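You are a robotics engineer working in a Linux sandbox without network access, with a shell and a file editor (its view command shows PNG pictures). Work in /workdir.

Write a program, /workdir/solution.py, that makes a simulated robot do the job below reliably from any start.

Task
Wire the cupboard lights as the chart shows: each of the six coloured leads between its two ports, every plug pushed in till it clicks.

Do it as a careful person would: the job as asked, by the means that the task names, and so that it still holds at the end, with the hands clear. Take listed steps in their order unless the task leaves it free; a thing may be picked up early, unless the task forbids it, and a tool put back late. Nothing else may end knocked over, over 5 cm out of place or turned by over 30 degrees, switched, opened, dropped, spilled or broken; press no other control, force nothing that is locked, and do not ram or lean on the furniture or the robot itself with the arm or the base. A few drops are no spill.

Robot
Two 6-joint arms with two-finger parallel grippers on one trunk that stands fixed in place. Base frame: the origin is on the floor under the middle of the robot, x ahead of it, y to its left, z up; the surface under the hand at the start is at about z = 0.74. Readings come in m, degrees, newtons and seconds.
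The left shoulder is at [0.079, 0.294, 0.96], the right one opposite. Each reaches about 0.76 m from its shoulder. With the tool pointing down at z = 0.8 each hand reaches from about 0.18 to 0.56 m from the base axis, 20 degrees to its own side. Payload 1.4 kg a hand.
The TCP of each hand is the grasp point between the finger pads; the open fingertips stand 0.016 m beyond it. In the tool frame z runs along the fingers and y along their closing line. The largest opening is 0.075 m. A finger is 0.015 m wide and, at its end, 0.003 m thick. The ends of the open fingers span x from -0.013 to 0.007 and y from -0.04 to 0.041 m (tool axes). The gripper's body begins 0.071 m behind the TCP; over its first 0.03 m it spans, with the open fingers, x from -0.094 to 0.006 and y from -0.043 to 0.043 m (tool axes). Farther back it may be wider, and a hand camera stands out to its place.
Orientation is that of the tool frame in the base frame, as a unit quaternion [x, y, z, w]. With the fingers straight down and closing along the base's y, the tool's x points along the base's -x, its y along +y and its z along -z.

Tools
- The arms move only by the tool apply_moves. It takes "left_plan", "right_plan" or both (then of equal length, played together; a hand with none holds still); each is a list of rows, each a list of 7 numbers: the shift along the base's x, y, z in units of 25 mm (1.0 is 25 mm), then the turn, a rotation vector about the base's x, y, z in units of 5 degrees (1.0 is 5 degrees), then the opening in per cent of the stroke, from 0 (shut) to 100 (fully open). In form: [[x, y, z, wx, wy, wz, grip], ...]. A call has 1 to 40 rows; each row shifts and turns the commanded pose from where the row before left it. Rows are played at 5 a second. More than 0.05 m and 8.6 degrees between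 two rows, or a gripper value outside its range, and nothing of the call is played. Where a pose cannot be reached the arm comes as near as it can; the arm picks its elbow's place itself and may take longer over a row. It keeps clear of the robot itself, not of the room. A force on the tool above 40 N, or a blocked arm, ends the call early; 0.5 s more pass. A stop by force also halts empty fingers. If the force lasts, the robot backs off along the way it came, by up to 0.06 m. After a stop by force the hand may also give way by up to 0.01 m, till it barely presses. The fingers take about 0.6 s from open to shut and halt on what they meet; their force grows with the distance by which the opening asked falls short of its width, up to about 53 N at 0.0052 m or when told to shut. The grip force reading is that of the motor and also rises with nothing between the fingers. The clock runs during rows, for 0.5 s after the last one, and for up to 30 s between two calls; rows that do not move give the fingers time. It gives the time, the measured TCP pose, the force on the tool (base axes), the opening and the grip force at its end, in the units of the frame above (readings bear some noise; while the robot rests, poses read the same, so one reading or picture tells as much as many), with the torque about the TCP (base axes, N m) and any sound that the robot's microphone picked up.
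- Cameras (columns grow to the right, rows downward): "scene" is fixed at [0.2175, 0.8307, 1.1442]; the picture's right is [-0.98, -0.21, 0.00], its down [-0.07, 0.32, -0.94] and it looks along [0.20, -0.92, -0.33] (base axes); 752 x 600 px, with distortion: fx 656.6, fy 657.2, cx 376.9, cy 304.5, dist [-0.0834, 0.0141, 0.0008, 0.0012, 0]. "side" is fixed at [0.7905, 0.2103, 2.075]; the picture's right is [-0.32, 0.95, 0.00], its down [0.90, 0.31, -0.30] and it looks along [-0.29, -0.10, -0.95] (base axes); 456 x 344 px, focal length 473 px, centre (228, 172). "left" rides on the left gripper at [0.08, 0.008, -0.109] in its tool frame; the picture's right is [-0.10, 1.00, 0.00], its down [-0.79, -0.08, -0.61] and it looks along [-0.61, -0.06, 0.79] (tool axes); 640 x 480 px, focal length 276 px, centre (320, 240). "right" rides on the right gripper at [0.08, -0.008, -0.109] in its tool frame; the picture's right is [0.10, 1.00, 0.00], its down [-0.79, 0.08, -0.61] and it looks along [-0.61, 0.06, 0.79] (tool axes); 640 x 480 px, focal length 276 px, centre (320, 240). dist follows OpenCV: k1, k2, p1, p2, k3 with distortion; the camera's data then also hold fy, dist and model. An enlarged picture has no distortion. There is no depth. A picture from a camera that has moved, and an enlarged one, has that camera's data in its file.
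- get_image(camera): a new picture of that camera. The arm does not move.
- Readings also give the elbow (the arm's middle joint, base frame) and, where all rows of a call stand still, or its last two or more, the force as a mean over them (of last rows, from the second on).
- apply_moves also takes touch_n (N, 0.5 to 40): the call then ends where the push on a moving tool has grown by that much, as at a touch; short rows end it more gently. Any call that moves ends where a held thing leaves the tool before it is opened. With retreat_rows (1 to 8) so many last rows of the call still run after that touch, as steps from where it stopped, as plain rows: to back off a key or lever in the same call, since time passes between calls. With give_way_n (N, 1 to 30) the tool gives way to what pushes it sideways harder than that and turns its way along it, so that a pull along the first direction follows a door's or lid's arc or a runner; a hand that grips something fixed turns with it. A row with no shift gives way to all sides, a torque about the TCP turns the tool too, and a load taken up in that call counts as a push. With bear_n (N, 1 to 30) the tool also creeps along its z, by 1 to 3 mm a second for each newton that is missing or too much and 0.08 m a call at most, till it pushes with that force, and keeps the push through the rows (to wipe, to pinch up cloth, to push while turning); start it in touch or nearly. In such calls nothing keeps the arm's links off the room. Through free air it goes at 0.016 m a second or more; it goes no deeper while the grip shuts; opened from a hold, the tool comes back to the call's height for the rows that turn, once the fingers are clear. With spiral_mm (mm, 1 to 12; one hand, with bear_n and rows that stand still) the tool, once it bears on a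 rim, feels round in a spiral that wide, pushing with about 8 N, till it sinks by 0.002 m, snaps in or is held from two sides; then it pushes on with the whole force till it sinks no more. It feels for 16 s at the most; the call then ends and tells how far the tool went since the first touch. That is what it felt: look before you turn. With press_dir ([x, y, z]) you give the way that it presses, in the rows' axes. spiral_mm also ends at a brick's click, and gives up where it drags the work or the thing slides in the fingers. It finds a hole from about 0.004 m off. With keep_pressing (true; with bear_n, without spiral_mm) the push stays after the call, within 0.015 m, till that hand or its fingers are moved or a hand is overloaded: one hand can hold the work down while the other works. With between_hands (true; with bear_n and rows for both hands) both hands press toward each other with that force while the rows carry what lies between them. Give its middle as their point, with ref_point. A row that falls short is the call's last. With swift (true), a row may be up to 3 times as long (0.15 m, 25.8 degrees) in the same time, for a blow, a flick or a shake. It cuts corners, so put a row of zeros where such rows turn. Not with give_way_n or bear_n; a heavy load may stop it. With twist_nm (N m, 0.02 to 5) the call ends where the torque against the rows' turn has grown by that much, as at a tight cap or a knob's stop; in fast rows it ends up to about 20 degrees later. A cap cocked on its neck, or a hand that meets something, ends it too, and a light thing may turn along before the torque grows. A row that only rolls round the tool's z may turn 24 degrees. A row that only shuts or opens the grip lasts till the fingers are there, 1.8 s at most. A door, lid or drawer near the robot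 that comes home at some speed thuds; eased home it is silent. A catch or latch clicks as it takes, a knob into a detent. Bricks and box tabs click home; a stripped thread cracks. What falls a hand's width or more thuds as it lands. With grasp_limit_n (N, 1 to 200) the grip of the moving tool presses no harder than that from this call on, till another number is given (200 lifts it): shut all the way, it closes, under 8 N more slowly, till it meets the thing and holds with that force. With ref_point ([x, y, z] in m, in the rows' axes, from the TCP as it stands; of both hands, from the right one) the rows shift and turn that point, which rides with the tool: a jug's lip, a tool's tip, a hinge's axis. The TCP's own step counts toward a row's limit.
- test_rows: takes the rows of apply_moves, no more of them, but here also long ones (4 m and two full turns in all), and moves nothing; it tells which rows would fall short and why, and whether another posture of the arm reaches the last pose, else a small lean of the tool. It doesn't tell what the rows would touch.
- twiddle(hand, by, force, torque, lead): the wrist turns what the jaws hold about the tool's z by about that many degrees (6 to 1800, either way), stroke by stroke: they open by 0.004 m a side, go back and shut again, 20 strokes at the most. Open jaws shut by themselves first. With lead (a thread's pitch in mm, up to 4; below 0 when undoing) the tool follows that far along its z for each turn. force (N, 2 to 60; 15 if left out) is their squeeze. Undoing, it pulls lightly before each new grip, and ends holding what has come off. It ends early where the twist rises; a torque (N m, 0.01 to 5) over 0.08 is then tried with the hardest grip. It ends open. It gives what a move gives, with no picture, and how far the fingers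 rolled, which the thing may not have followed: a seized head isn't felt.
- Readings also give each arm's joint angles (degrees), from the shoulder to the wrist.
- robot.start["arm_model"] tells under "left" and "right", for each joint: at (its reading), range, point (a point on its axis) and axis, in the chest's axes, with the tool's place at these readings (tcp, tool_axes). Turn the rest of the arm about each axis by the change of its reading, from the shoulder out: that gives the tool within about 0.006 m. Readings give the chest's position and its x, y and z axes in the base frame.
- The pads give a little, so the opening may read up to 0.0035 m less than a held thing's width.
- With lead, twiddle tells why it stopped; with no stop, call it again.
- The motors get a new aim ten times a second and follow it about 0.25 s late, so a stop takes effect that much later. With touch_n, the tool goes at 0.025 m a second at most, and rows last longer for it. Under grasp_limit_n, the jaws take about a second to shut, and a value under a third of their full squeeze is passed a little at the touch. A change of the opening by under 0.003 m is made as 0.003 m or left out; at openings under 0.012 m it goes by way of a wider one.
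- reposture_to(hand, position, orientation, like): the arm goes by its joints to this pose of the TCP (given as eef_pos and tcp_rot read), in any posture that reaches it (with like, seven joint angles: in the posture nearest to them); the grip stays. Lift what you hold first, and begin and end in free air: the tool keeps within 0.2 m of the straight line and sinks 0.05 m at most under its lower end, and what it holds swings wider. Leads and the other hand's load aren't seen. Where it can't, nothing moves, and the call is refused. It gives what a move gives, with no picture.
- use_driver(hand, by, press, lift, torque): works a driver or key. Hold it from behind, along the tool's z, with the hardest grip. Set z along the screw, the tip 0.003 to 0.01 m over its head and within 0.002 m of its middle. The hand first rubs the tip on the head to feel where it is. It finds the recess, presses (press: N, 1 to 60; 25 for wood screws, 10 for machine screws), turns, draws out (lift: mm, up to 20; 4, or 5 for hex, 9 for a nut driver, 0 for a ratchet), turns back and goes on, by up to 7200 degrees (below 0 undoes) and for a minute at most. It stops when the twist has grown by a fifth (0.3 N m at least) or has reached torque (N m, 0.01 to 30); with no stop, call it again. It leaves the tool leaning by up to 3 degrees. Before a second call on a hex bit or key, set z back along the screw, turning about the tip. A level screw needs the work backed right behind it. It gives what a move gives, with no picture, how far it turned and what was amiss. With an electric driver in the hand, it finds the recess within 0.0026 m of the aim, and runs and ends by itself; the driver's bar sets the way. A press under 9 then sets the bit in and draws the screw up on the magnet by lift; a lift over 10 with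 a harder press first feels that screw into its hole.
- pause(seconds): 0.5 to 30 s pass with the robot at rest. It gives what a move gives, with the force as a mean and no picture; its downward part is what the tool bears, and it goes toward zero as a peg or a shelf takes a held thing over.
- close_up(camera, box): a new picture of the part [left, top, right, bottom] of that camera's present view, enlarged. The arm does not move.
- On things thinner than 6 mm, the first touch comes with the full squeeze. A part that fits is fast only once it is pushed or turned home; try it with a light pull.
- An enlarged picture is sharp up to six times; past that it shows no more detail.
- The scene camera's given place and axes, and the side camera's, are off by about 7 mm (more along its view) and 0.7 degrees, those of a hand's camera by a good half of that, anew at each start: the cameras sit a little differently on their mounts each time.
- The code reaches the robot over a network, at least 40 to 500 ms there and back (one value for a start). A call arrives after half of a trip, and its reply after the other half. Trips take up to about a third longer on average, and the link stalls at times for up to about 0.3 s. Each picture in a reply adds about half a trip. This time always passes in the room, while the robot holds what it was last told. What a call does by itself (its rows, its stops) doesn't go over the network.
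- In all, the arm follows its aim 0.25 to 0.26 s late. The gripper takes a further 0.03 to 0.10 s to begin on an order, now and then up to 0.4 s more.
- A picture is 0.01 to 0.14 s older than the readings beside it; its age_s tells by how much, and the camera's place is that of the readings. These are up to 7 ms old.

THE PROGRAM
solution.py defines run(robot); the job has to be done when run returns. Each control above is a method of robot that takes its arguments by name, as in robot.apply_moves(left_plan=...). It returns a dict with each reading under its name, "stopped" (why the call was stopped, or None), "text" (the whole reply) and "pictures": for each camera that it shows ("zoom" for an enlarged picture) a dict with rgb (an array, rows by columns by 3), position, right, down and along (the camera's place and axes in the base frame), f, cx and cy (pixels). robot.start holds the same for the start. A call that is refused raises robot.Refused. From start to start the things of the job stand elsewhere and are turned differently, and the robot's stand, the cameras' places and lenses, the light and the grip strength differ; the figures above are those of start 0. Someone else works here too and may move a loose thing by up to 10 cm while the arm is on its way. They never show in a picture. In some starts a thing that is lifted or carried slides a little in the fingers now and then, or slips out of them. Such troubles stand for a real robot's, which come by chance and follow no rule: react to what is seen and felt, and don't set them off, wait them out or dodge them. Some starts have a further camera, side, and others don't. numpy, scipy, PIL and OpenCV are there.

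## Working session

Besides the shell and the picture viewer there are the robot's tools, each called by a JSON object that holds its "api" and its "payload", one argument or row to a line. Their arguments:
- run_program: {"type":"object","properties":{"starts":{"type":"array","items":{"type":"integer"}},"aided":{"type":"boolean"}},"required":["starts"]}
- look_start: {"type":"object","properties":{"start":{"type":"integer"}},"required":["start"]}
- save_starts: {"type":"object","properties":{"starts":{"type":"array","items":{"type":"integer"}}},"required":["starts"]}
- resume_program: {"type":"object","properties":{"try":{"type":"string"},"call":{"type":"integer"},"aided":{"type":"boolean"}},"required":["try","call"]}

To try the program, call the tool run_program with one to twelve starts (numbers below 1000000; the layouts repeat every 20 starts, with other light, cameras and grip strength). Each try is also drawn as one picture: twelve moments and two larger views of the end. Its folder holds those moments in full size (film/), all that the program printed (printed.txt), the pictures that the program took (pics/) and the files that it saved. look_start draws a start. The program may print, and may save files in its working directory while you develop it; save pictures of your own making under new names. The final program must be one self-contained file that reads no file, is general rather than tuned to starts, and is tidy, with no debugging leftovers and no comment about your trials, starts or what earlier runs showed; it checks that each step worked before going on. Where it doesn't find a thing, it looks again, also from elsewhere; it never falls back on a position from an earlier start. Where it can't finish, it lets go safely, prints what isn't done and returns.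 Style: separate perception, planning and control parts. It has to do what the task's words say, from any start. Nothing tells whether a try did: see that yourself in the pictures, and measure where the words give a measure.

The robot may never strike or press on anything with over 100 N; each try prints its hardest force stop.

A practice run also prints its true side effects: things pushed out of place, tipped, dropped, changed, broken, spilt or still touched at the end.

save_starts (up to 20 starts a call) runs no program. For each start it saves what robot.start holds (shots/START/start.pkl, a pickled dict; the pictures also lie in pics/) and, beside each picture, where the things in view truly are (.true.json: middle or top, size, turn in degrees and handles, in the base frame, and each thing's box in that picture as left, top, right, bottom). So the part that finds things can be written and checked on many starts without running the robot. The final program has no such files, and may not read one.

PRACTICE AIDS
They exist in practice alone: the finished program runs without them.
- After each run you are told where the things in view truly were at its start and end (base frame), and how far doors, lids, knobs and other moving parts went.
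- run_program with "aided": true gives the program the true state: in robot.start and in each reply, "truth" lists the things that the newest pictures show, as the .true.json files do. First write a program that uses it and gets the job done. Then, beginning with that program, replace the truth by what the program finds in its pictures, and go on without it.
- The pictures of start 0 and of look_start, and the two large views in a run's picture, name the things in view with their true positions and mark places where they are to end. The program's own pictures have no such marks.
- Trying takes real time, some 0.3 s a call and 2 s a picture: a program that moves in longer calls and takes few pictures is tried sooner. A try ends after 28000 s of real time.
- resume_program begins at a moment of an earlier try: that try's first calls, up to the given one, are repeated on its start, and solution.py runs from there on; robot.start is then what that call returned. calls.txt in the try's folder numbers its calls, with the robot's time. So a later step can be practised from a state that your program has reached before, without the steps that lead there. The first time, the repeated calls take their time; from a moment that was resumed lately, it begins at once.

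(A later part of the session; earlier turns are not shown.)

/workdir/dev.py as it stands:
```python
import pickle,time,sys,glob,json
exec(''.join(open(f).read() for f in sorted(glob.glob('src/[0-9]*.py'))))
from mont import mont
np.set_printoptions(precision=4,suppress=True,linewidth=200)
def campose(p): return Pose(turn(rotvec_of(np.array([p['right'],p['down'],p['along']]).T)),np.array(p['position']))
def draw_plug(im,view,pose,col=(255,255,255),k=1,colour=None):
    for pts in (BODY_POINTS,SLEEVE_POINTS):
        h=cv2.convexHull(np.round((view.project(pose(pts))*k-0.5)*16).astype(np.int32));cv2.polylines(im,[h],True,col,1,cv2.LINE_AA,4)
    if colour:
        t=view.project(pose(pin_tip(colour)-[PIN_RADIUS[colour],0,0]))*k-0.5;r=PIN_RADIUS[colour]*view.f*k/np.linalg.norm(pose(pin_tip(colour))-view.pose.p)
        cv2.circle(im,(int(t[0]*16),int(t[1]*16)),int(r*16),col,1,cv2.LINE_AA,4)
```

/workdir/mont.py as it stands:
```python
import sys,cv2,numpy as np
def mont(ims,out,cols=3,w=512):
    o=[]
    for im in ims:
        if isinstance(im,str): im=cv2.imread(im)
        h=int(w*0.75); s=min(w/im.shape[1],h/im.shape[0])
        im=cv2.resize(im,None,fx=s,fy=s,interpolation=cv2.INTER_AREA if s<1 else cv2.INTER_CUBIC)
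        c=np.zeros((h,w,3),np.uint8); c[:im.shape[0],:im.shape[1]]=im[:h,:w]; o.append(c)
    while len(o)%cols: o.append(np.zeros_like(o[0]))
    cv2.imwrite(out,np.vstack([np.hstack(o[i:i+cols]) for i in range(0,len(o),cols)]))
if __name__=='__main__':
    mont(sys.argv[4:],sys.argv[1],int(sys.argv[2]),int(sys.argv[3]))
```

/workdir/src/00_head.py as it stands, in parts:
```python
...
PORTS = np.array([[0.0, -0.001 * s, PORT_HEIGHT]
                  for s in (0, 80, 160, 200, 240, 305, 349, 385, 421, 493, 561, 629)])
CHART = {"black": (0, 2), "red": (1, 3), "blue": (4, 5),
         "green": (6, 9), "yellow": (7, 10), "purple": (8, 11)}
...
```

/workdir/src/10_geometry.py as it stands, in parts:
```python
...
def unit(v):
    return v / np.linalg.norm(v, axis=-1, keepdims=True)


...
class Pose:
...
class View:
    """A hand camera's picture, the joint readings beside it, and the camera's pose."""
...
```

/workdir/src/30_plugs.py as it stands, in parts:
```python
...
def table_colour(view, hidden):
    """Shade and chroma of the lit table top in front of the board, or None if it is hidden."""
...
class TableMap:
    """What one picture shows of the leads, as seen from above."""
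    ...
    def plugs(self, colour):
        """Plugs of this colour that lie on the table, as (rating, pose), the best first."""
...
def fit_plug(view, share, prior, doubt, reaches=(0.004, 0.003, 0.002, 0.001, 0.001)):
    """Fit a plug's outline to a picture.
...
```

```bash
cd /workdir; head -34 runs/007_start0/printed.txt | cut -c1-200; cat >> dev.py <<'E'
def mkview(d): return View(d['rgb'],d['f'],d['centre'],d['q'],Pose(*d['pose']))
E
python3 - <<'E'
exec(open('dev.py').read())
L=pickle.load(open('runs/007_start0/log.pkl','rb'));ims=[]
for e in L:
    if e['tag'] in('hover','shut','front','in'):
        v=mkview(e['v']);im=v.rgb.copy();draw_plug(im,v,Pose(*e['plug']),colour=e['colour']);ims.append(im[:,:,::-1])
mont(ims,'v/a.png',4,480)
E
```

```text
left 0 [0, 1, 2, 3, 4, 5, 6, 7, 8, 9, 10]
left 1 [2, 3, 4, 5, 6, 7, 8, 9, 10]
left 2 [0, 1, 2, 3, 4, 5, 6, 7, 8]
left 3 [0, 1, 3, 4, 5, 6]
left 4 [0, 1, 2, 3, 4]
left 5 [0, 2, 3, 6]
ring seat [ 3.0648  1.5093 -8.1114]
finger seat [-0.9494  0.6111 -5.176 ]
[ 0.0031  0.223   0.183  -2.8373 -1.6102 -1.1926] [ 0.5532  0.3296  0.7373 -0.0101]
hover err [-1.8  0.6 -0.9] [0.2 0.1 0.3] lag [ 0.1 -0.1  0.4 -0.1  0.2  0.3] F [1.5, -1.2, 0.6] gap 0.0341  []
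[2, 3, 5]
plug [-0.0826 -0.2474  0.0065] -30.856239589425243 0.7333333333333333 [ 3.3932  2.6343 -0.0111]
low err [ 0.8 -1.2  6.1] [-0.1  0.1  0.2] lag [ 0.1  0.1 -0.5  0.4 -0.   0.3] F [-0.2, -0.9, 0.6] gap 0.0341  []
down err [-0.   0.8  0.3] [ 0.1  0.  -0. ] lag [ 0.  -0.8 -0.5  0.5 -0.1  0.3] F [1.6, -2.4, 0.9] gap 0.0341  []
down err [-0.7 -1.3  0.3] [ 0.1  0.  -0.2] lag [ 0.1 -0.3 -0.   0.5  0.  -0.3] F [-5.2, 3.8, 0.8] gap 0.0341  []
down err [0.3 0.1 0.4] [-0.  -0.   0.2] lag [ 0.2 -0.1 -0.3  0.4  0.2  0. ] F [1.2, 0.1, 0.5] gap 0.0341  []
shut err [0.3 0.3 0.4] [-0.  -0.   0.2] lag [ 0.2 -0.1 -0.2  0.4  0.2  0. ] F [0.0, -0.9, 0.6] gap 0.012  []
lift err [-3.6  1.8 19.3] [0.5 1.1 0.2] lag [-0.   1.4  0.1 -0.2  0.   0.2] F [-0.9, -0.4, -2.1] gap 0.012  []
front err [-1.9  0.  -1.8] [0.1 0.4 0.1] lag [ 0.1  0.1  0.1  0.2 -0.   0.1] F [0.6, -1.1, 0.9] gap 0.012  []
[1, 2, 3, 4, 5, 6, 7, 8]
near err [-1.   0.  -0.6] [0.1 0.3 0.1] lag [ 0.1  0.1 -0.2  0.4  0.1  0.1] F [0.4, -1.7, -0.1] gap 0.012  []
push -3 err [-4.   0.7 -0.2] [-0.   0.2 -0.2] lag [ 0.2 -0.8  0.8 -0.4  0.1  0.1] F [-0.2, 0.4, -1.2] gap 0.012  []
push 0 err [-1.7  1.  -0.8] [ 0.1  0.4 -0.2] lag [ 0.2 -0.7  0.7 -0.2  0.1  0.2] F [-5.5, 2.2, 0.3] gap 0.012  []
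push 3 err [-0.9  1.2  0.1] [ 0.2  0.7 -0.1] lag [ 0.3 -1.   0.9  0.3  0.1  0.3] F [-1.1, 0.4, 1.0] gap 0.012  []
push 6 err [-0.8  1.2  0.1] [ 0.4  1.2 -0.2] lag [ 0.4 -1.1  1.1  0.8  0.2  0.4] F [-6.3, 2.2, 2.0] gap 0.012  []
push 9 err [-0.6  1.2  0.4] [ 0.7  1.8 -0.3] lag [ 0.5 -1.2  1.   1.6  0.2  0.4] F [-7.0, 1.7, 2.1] gap 0.012  []
push 12 err [-0.4  1.1  0.7] [ 0.7  2.4 -0.5] lag [ 0.6 -1.4  1.1  2.2 -0.1  0.4] F [-8.6, 2.0, 3.2] gap 0.012  []
push 15 err [-0.2  1.2  0.9] [ 1.   3.1 -0.7] lag [ 0.7 -1.3  0.8  3.2 -0.2  0.3] F [-8.6, 2.5, 3.7] gap 0.012  []
push 18 err [0.3 1.3 1.2] [ 1.1  3.6 -0.7] lag [ 0.8 -1.4  0.7  3.9 -0.3  0.3] F [-9.8, 2.2, 4.7] gap 0.012  []
push 22 err [0.7 1.3 1.6] [ 1.2  4.3 -1.1] lag [ 0.9 -1.6  1.   4.5 -0.6  0.2] F [-9.9, 1.8, 3.7] gap 0.012  []
push 26 err [0.9 1.4 1.8] [ 1.4  5.  -1. ] lag [ 1.  -1.8  1.1  5.3 -0.6  0.4] F [-11.1, 2.9, 4.6] gap 0.012  []
push 30 err [1.3 1.6 2.2] [ 1.3  5.7 -1.3] lag [ 1.  -2.1  1.5  5.8 -1.   0.3] F [-11.4, 1.5, 5.4] gap 0.012  []
relax err [-2.3  1.7  2.7] [ 1.5  6.4 -1.6] lag [ 0.1 -0.2  0.3  0.6 -0.2 -0. ] F [1.7, -1.4, -1.0] gap 0.012  []
hover err [ 0.1 -0.   0.2] [ 0.1 -0.1 -0. ] lag [ 0.  -0.   0.  -0.1  0.1 -0. ] F [-0.2, 0.7, 0.3] gap 0.0341  []
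```

View /workdir/v/a.png

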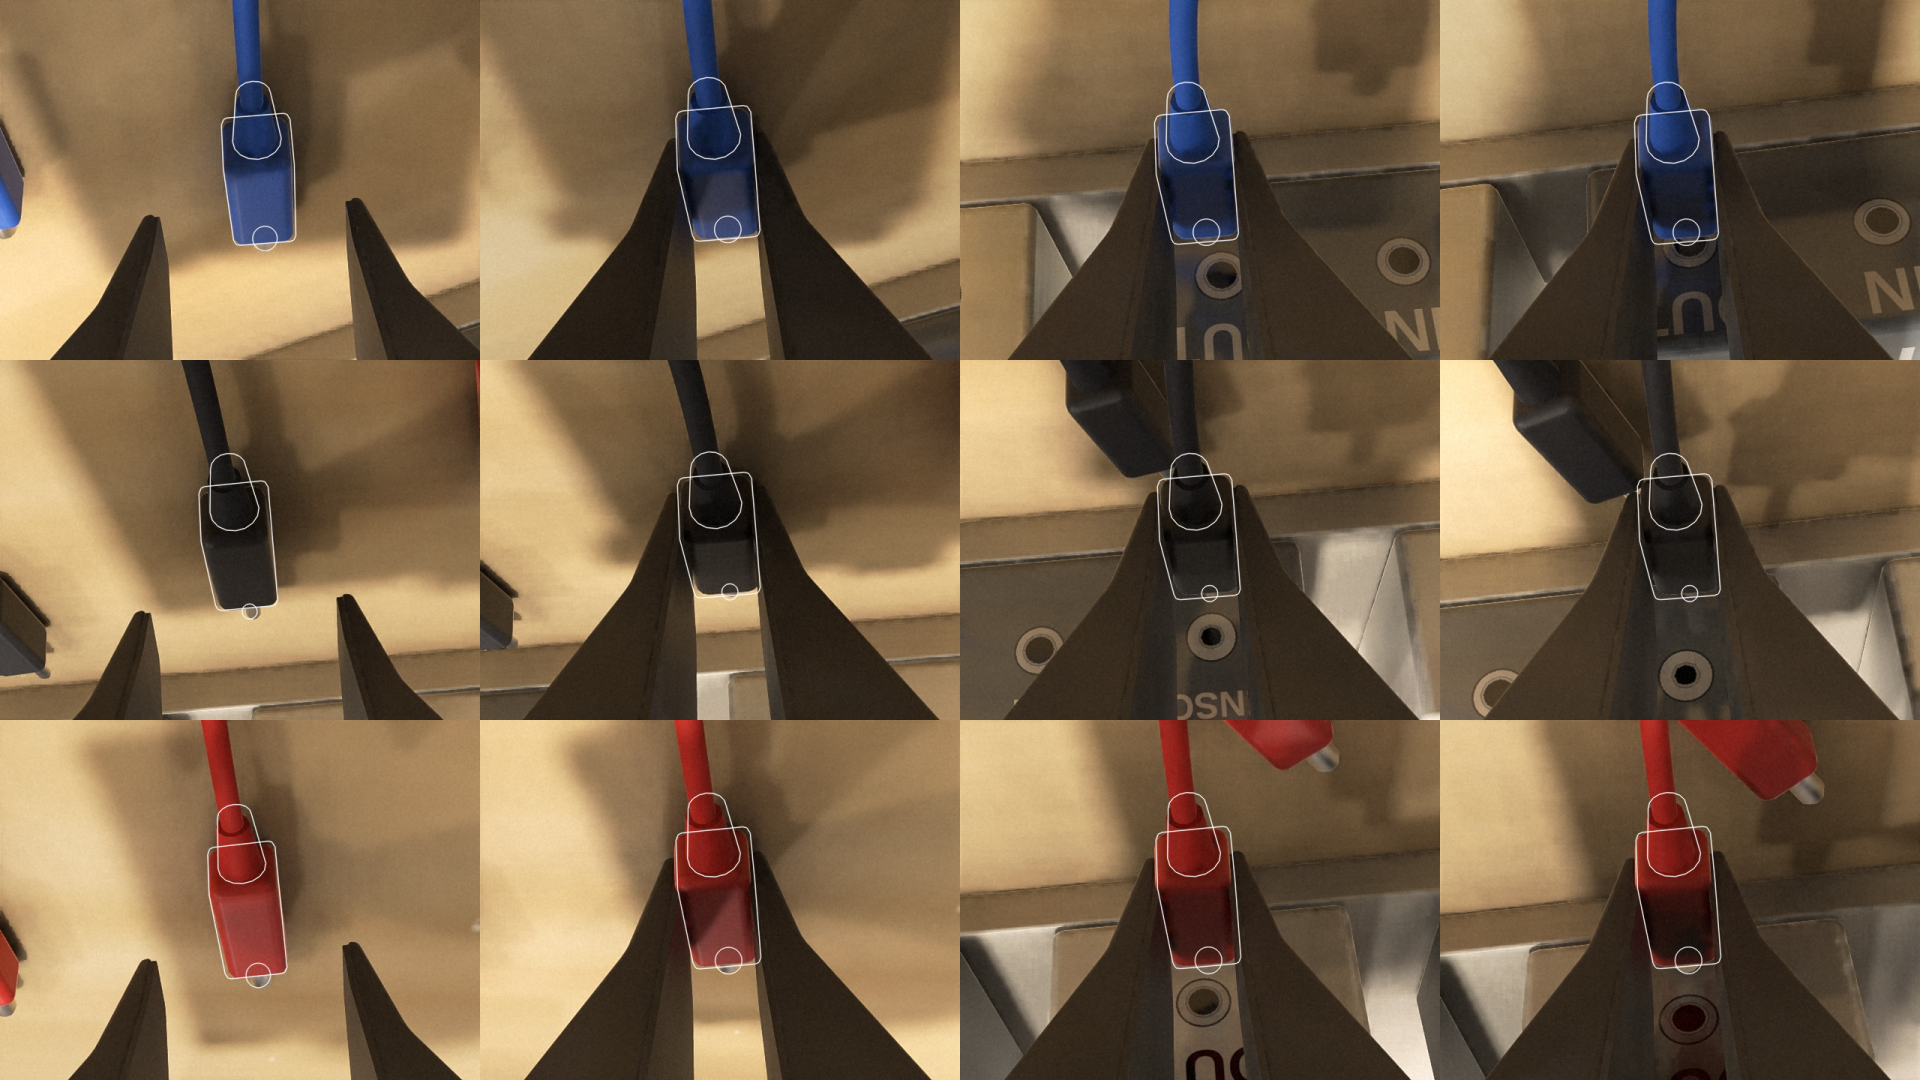

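```bash
cd /workdir; python3 - <<'E'
import glob,json,cv2
from mont import mont
fs=[f for f in sorted(glob.glob('runs/007_start0/pics/*zoom.png')) if cv2.imread(f).shape[1]>700]
print(fs);mont(fs[:2]+fs[3:5]+fs[6:8],'v/a.png',2,700)
E
```

```text
['runs/007_start0/pics/036_zoom.png', 'runs/007_start0/pics/053_zoom.png', 'runs/007_start0/pics/058_zoom.png', 'runs/007_start0/pics/079_zoom.png', 'runs/007_start0/pics/096_zoom.png', 'runs/007_start0/pics/101_zoom.png', 'runs/007_start0/pics/121_zoom.png', 'runs/007_start0/pics/137_zoom.png', 'runs/007_start0/pics/141_zoom.png']
```

View /workdir/v/a.png

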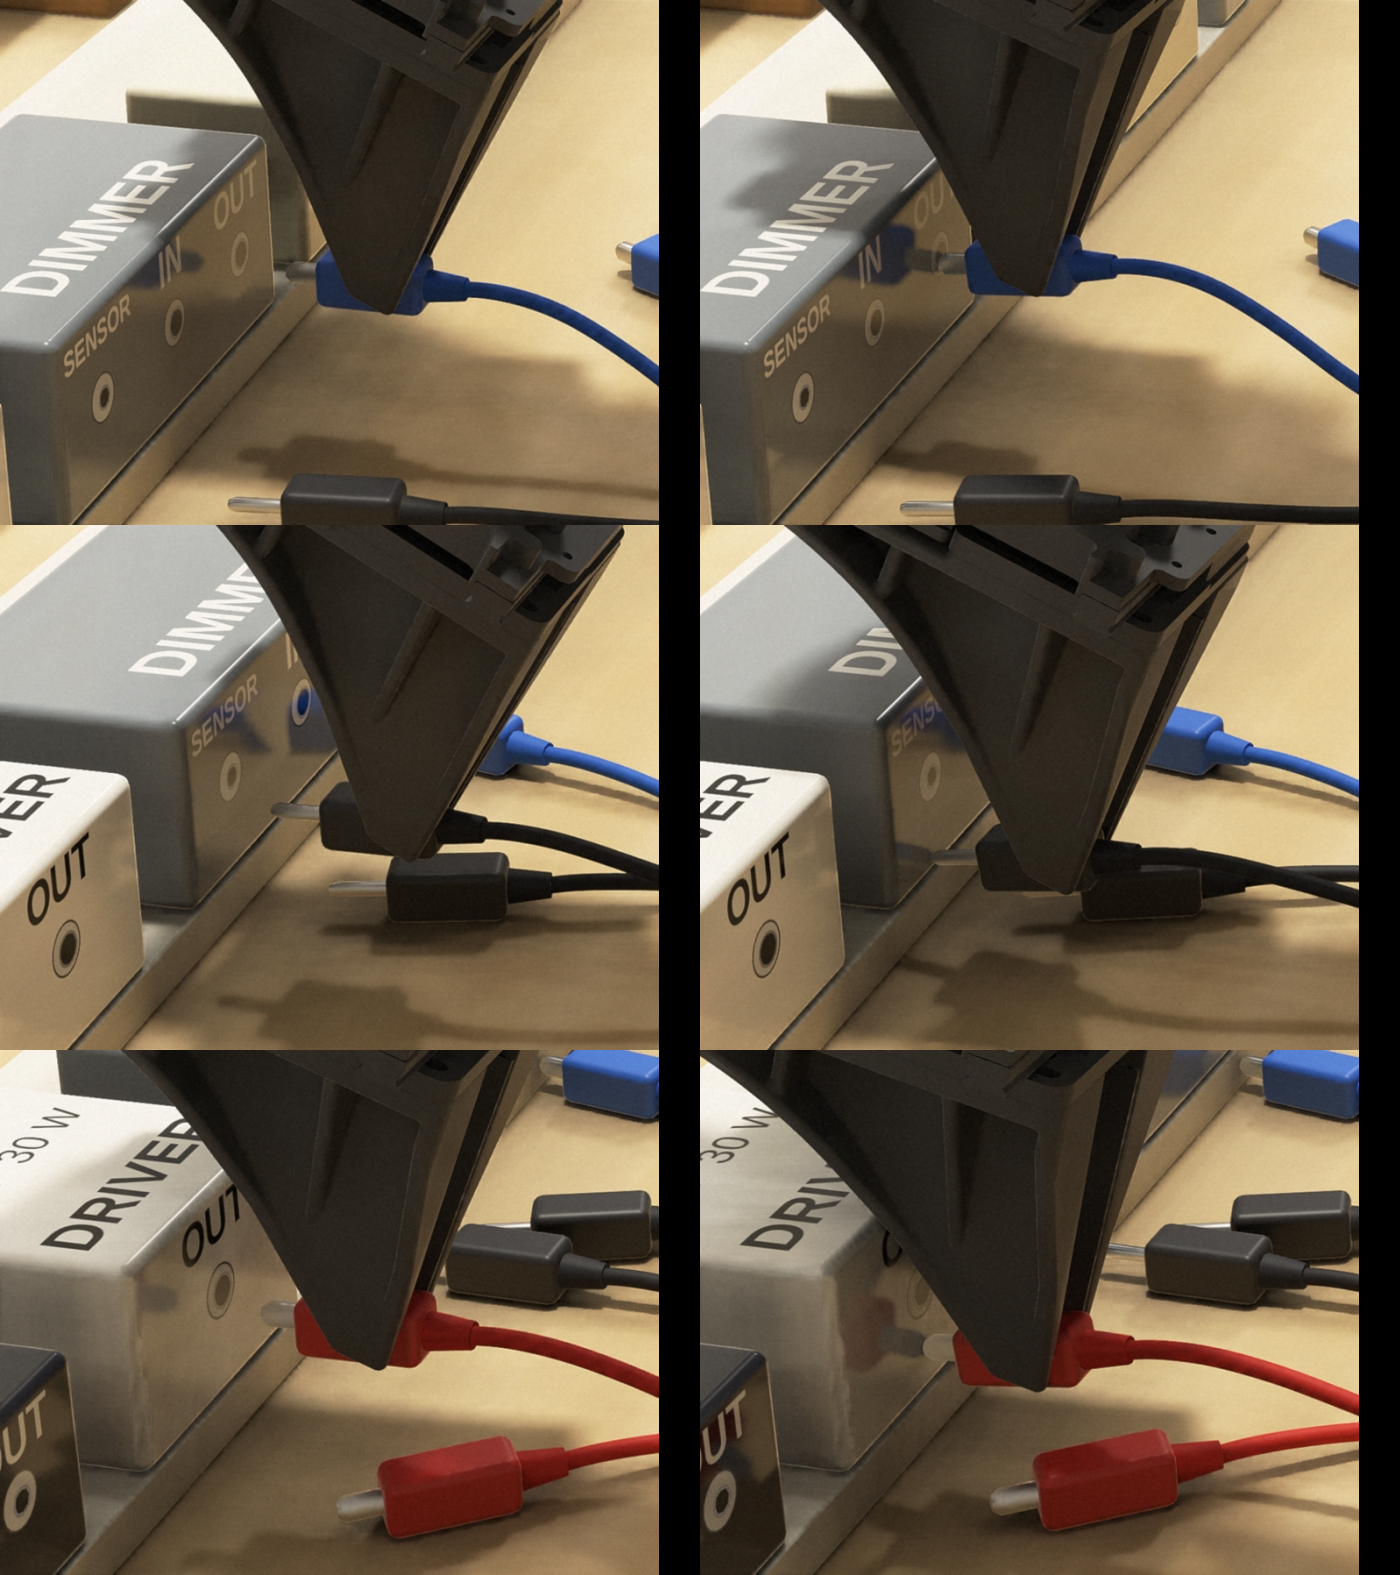

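```bash
cd /workdir; sed -i 's/^BODY_LENGTH, .*/BODY_LENGTH, BODY_WIDTH, BODY_ROUNDING = 0.028, 0.013, 0.0016/; s/^SLEEVE_LENGTH, .*/SLEEVE_LENGTH, SLEEVE_RADII = 0.010, (0.0042, 0.0026)/; s/^CORD_RADIUS = .*/CORD_RADIUS = 0.0018/' src/00_head.py; cat > t_h.py <<'E'
exec(open('dev.py').read())
from scipy.optimize import least_squares
L=pickle.load(open('runs/005_start0/log.pkl','rb'));R,C=pickle.load(open('runs/005_start0/ba2.pkl','rb'))
P0=np.array([0.5504,0.3397,0.7665]);P1=np.array([0.5522,-0.2926,0.7671]);ey=unit(P0-P1);ex=unit(np.cross(ey,[0,0,1]));Rb=np.array([ex,ey,np.cross(ex,ey)]).T
obs={}
for i,l in enumerate(L):
    if i in(9,19): continue
    p=l['pic'];v=View(p['rgb'],p['f'],np.array([320.,240]),None,Pose(Rb.T@R[i],Rb.T@(C[i]-P0)/1.005+PORTS[0]))
    hid=np.zeros((480,640),bool);hid[200:]=1;tc=table_colour(v,hid);m=TableMap(v,hid,tc)
    for c in CHART:
        for r,pose in m.plugs(c)[:2]:
            if r<0.6: continue
            p2,sup=fit_plug(v,m.picture_shares[c],pose,np.array([.004,.004,1e-4,.01,.01,.2]))
            if sup<0.6: continue
            k=[k for k in obs if k[0]==c and np.hypot(k[1]-p2.p[0],k[2]-p2.p[1])<0.025];k=k[0] if k else (c,*p2.p[:2])
            obs.setdefault(k,[]).append((v.pose.p,unit(p2.p-v.pose.p)))
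for k,o in obs.items():
    if len(o)<4: continue
    A=[np.eye(3)-np.outer(d,d) for c,d in o];X=np.linalg.solve(sum(A),sum(a@c for a,(c,d) in zip(A,o)))
    print(k[0],len(o),X*1e3,np.round([np.linalg.norm(a@(X-c))*1e3 for a,(c,d) in zip(A,o)],1))
E
python3 t_h.py
```

```text
yellow 6 [-102.8605 -356.1434    5.8782] [0.5 0.7 0.2 0.4 0.4 0.8]
yellow 4 [-102.3255 -416.2766    6.1719] [0.4 0.5 0.3 0.4]
```

```bash
cd /workdir && ls && wc -l src/*.py tail_exp.py && cat src/00_head.py src/10_geometry.py
```

```text
an1.py
an2.py
an3.py
ba.py
dev.py
geo.py
geo2.py
kin.py
lib0.py
mont.py
pics
runs
shots
solution.py
src
start0
t_cal.py
t_h.py
t_plug.py
tail_exp.py
v
   46 src/00_head.py
  144 src/10_geometry.py
  106 src/20_ports.py
  211 src/30_plugs.py
   40 src/35_fingers.py
   94 src/40_calib.py
   89 src/60_control.py
   66 tail_exp.py
  796 total
"""Wire the cupboard lights: plug each of six leads into the two ports that the chart gives.

All work is done in the *board frame*: origin on the table under the first port, x into
the devices, y to the left along their fronts, z up. Each arm is calibrated against the
row of ports, so that its hand camera and fingertips are known in that frame.

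Parts: the kit and the hand, geometry, perception, calibration, planning, control, the job.
"""
import itertools
from dataclasses import dataclass

import cv2
import numpy as np
from scipy import ndimage
from scipy.spatial.transform import Rotation

# --------------------------------------------------------------------------------------
# The kit and the hand (metres, degrees)
# --------------------------------------------------------------------------------------
PORT_NAMES = ("SENSOR OUT", "DRIVER OUT", "DIMMER SENSOR", "DIMMER IN", "DIMMER OUT",
              "SPLITTER IN", "SPLITTER A", "SPLITTER B", "SPLITTER C",
              "SPOT A", "SPOT B", "SPOT C")
PORT_HEIGHT = 0.033
PORTS = np.array([[0.0, -0.001 * s, PORT_HEIGHT]
                  for s in (0, 80, 160, 200, 240, 305, 349, 385, 421, 493, 561, 629)])
CHART = {"black": (0, 2), "red": (1, 3), "blue": (4, 5),
         "green": (6, 9), "yellow": (7, 10), "purple": (8, 11)}
LEAD_OF_PORT = {port: colour for colour, ports in CHART.items() for port in ports}
HOLE_RADIUS = [0.002 if LEAD_OF_PORT[port] == "black" else 0.003 for port in range(len(PORTS))]
COLLAR_RADIUS = 0.0052
TABLE_Z = 0.74

STROKE = 0.075
FINGER_APEX = np.array([0.0045, 0.0015, 0.016])   # tool frame; y counts outward from the pad
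FINGER_HULL = np.array([[0.005, 0.0, 0.016], [0.005, 0.003, 0.016], [0.0, 0.0, 0.016], [0.0, 0.003, 0.016],
                        [0.006, 0.0, -0.065], [0.006, 0.026, -0.06], [-0.06, 0.0, -0.065], [-0.06, 0.02, -0.065]])
HAND_BODY_DEPTH = -0.065  # in pictures, the hand's body fills everything behind this tool z

BODY_LENGTH, BODY_WIDTH, BODY_ROUNDING = 0.028, 0.013, 0.0016
SLEEVE_LENGTH, SLEEVE_RADII = 0.010, (0.0042, 0.0026)
CORD_RADIUS = 0.0018
PIN_LENGTH = {colour: 0.014 if colour == "black" else 0.010 for colour in CHART}
PIN_RADIUS = {colour: 0.00175 if colour == "black" else 0.00275 for colour in CHART}
# log(red / green) and log(blue / green) of each lead, less those of the table top
CHROMA = {"red": (0.96, 0.19), "blue": (-0.6, 0.87), "green": (-0.8, -0.26),
          "purple": (0.36, 1.0), "yellow": (0.05, -0.93), "black": (-0.14, 0.3)}


# --------------------------------------------------------------------------------------
# Geometry
# --------------------------------------------------------------------------------------
def unit(v):
    return v / np.linalg.norm(v, axis=-1, keepdims=True)


def skew(v):
    """Cross-product matrices of one or more vectors."""
    return np.cross(np.eye(3), np.asarray(v)[..., None, :])


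def turn(rotvec):
    return cv2.Rodrigues(np.asarray(rotvec, float))[0]


def rotvec_of(matrix):
    return Rotation.from_matrix(matrix).as_rotvec()


def heading(yaw, dip=0.0):
    """Axes whose x points along this yaw, and below the level by this dip."""
    return turn([0, 0, np.radians(yaw)]) @ turn([0, np.radians(dip), 0])


def tool_axes(yaw, pitch):
    """Tool axes with the fingers pitched forward from straight down, toward this yaw."""
    return heading(yaw, -pitch) @ np.diag([-1.0, 1.0, -1.0])


@dataclass
class Pose:
    R: np.ndarray
    p: np.ndarray

    def __matmul__(self, other):
        return Pose(self.R @ other.R, self.R @ other.p + self.p)

    def __call__(self, points):
        return np.asarray(points) @ self.R.T + self.p

    def inverse(self):
        return Pose(self.R.T, -self.R.T @ self.p)

    def shifted(self, shift):
        return Pose(self.R, self.p + shift)

    def nudged(self, twist):
        """Shifted by twist[:3] and turned about its own origin by twist[3:]."""
        return Pose(turn(twist[3:]) @ self.R, self.p + twist[:3])

    def twist_to(self, other):
        return np.r_[other.p - self.p, rotvec_of(other.R @ self.R.T)]

    @property
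    def yaw(self):
        return float(np.degrees(np.arctan2(self.R[1, 0], self.R[0, 0])))


class Chain:
    """Kinematics of one arm, in the base frame."""
    JOINTS = [0, 1, 3, 4, 5, 6]

    def __init__(self, start, side):
        model, chest = start["arm_model"][side], np.array(start["chest position"])
        self.home = np.radians(model["at"])[self.JOINTS]
        self.limits = np.radians(model["range"])[self.JOINTS]
        self.points = np.array(model["point"])[self.JOINTS] + chest
        self.axes = unit(np.array(model["axis"])[self.JOINTS])
        self.tool = Pose(turn(rotvec_of(np.array(model["tool_axes"]).T)), model["tcp"] + chest)

    def forward(self, q):
        """The tool's pose and its Jacobian (shift over turn)."""
        link, axes, points = Pose(np.eye(3), np.zeros(3)), [], []
        for axis, point, angle in zip(self.axes, self.points, q - self.home):
            axes.append(link.R @ axis)
            points.append(link(point))
            rotation = turn(axis * angle)
            link = link @ Pose(rotation, point - rotation @ point)
        tool = link @ self.tool
        return tool, np.vstack([np.cross(axes, tool.p - np.array(points)).T, np.transpose(axes)])

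    def inverse(self, pose, q):
        """The joint angles near q that come closest to a pose."""
        for _ in range(40):
            tool, jacobian = self.forward(q)
            step = np.linalg.solve(jacobian.T @ jacobian + 1e-6 * np.eye(6),
                                   jacobian.T @ tool.twist_to(pose))
            size = np.abs(step).max()
            q = q + step * min(1.0, 0.3 / max(size, 1e-9))
            if size < 1e-6:
                break
        return q

    def reaches(self, pose, q, margin=np.radians(3)):
        inside = np.all((q > self.limits[:, 0] + margin) & (q < self.limits[:, 1] - margin))
        return bool(inside and np.abs(self.forward(q)[0].twist_to(pose)).max() < 1e-3)


@dataclass
class View:
    """A hand camera's picture, the joint readings beside it, and the camera's pose."""
    rgb: np.ndarray
    f: float
    centre: np.ndarray
    q: np.ndarray
    pose: Pose

    def project(self, points):
        local = (points - self.pose.p) @ self.pose.R
        return local[..., :2] / np.maximum(local[..., 2:], 1e-3) * self.f + self.centre

    def rays(self, pixels):
        flat = (pixels - self.centre) / self.f
        return np.concatenate([flat, np.ones_like(flat[..., :1])], -1) @ self.pose.R.T

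    def on_plane(self, pixels, axis, level):
        """Where the pixels' rays meet the plane on which this coordinate has this level."""
        rays = self.rays(pixels)
        return self.pose.p + rays * ((level - self.pose.p[axis]) / rays[..., axis])[..., None]

    def covers(self, pixels, margin=0):
        size = np.array(self.rgb.shape[1::-1])
        return np.all((pixels > margin) & (pixels < size - margin), axis=-1)

    def pixel_jacobian(self, points):
        """How the points' pixels change with a nudge of the camera's pose."""
        offset = points - self.pose.p
        local = offset @ self.pose.R
        lens = np.zeros((len(points), 2, 3))
        lens[:, 0, 0] = lens[:, 1, 1] = self.f / local[:, 2]
        lens[:, :, 2] = -self.f * local[:, :2] / local[:, 2:] ** 2
        lens = lens @ self.pose.R.T
        return np.concatenate([-lens, lens @ skew(offset)], axis=2).reshape(-1, 6)


def sample(image, pixels, outside=None):
    """An image's values at a 2-D array of pixel positions."""
    at = (pixels - 0.5).astype(np.float32)
    if outside is None:
        return cv2.remap(image, at, None, cv2.INTER_LINEAR, borderMode=cv2.BORDER_REPLICATE)
    return cv2.remap(image, at, None, cv2.INTER_LINEAR, borderValue=(outside,) * 4)
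```

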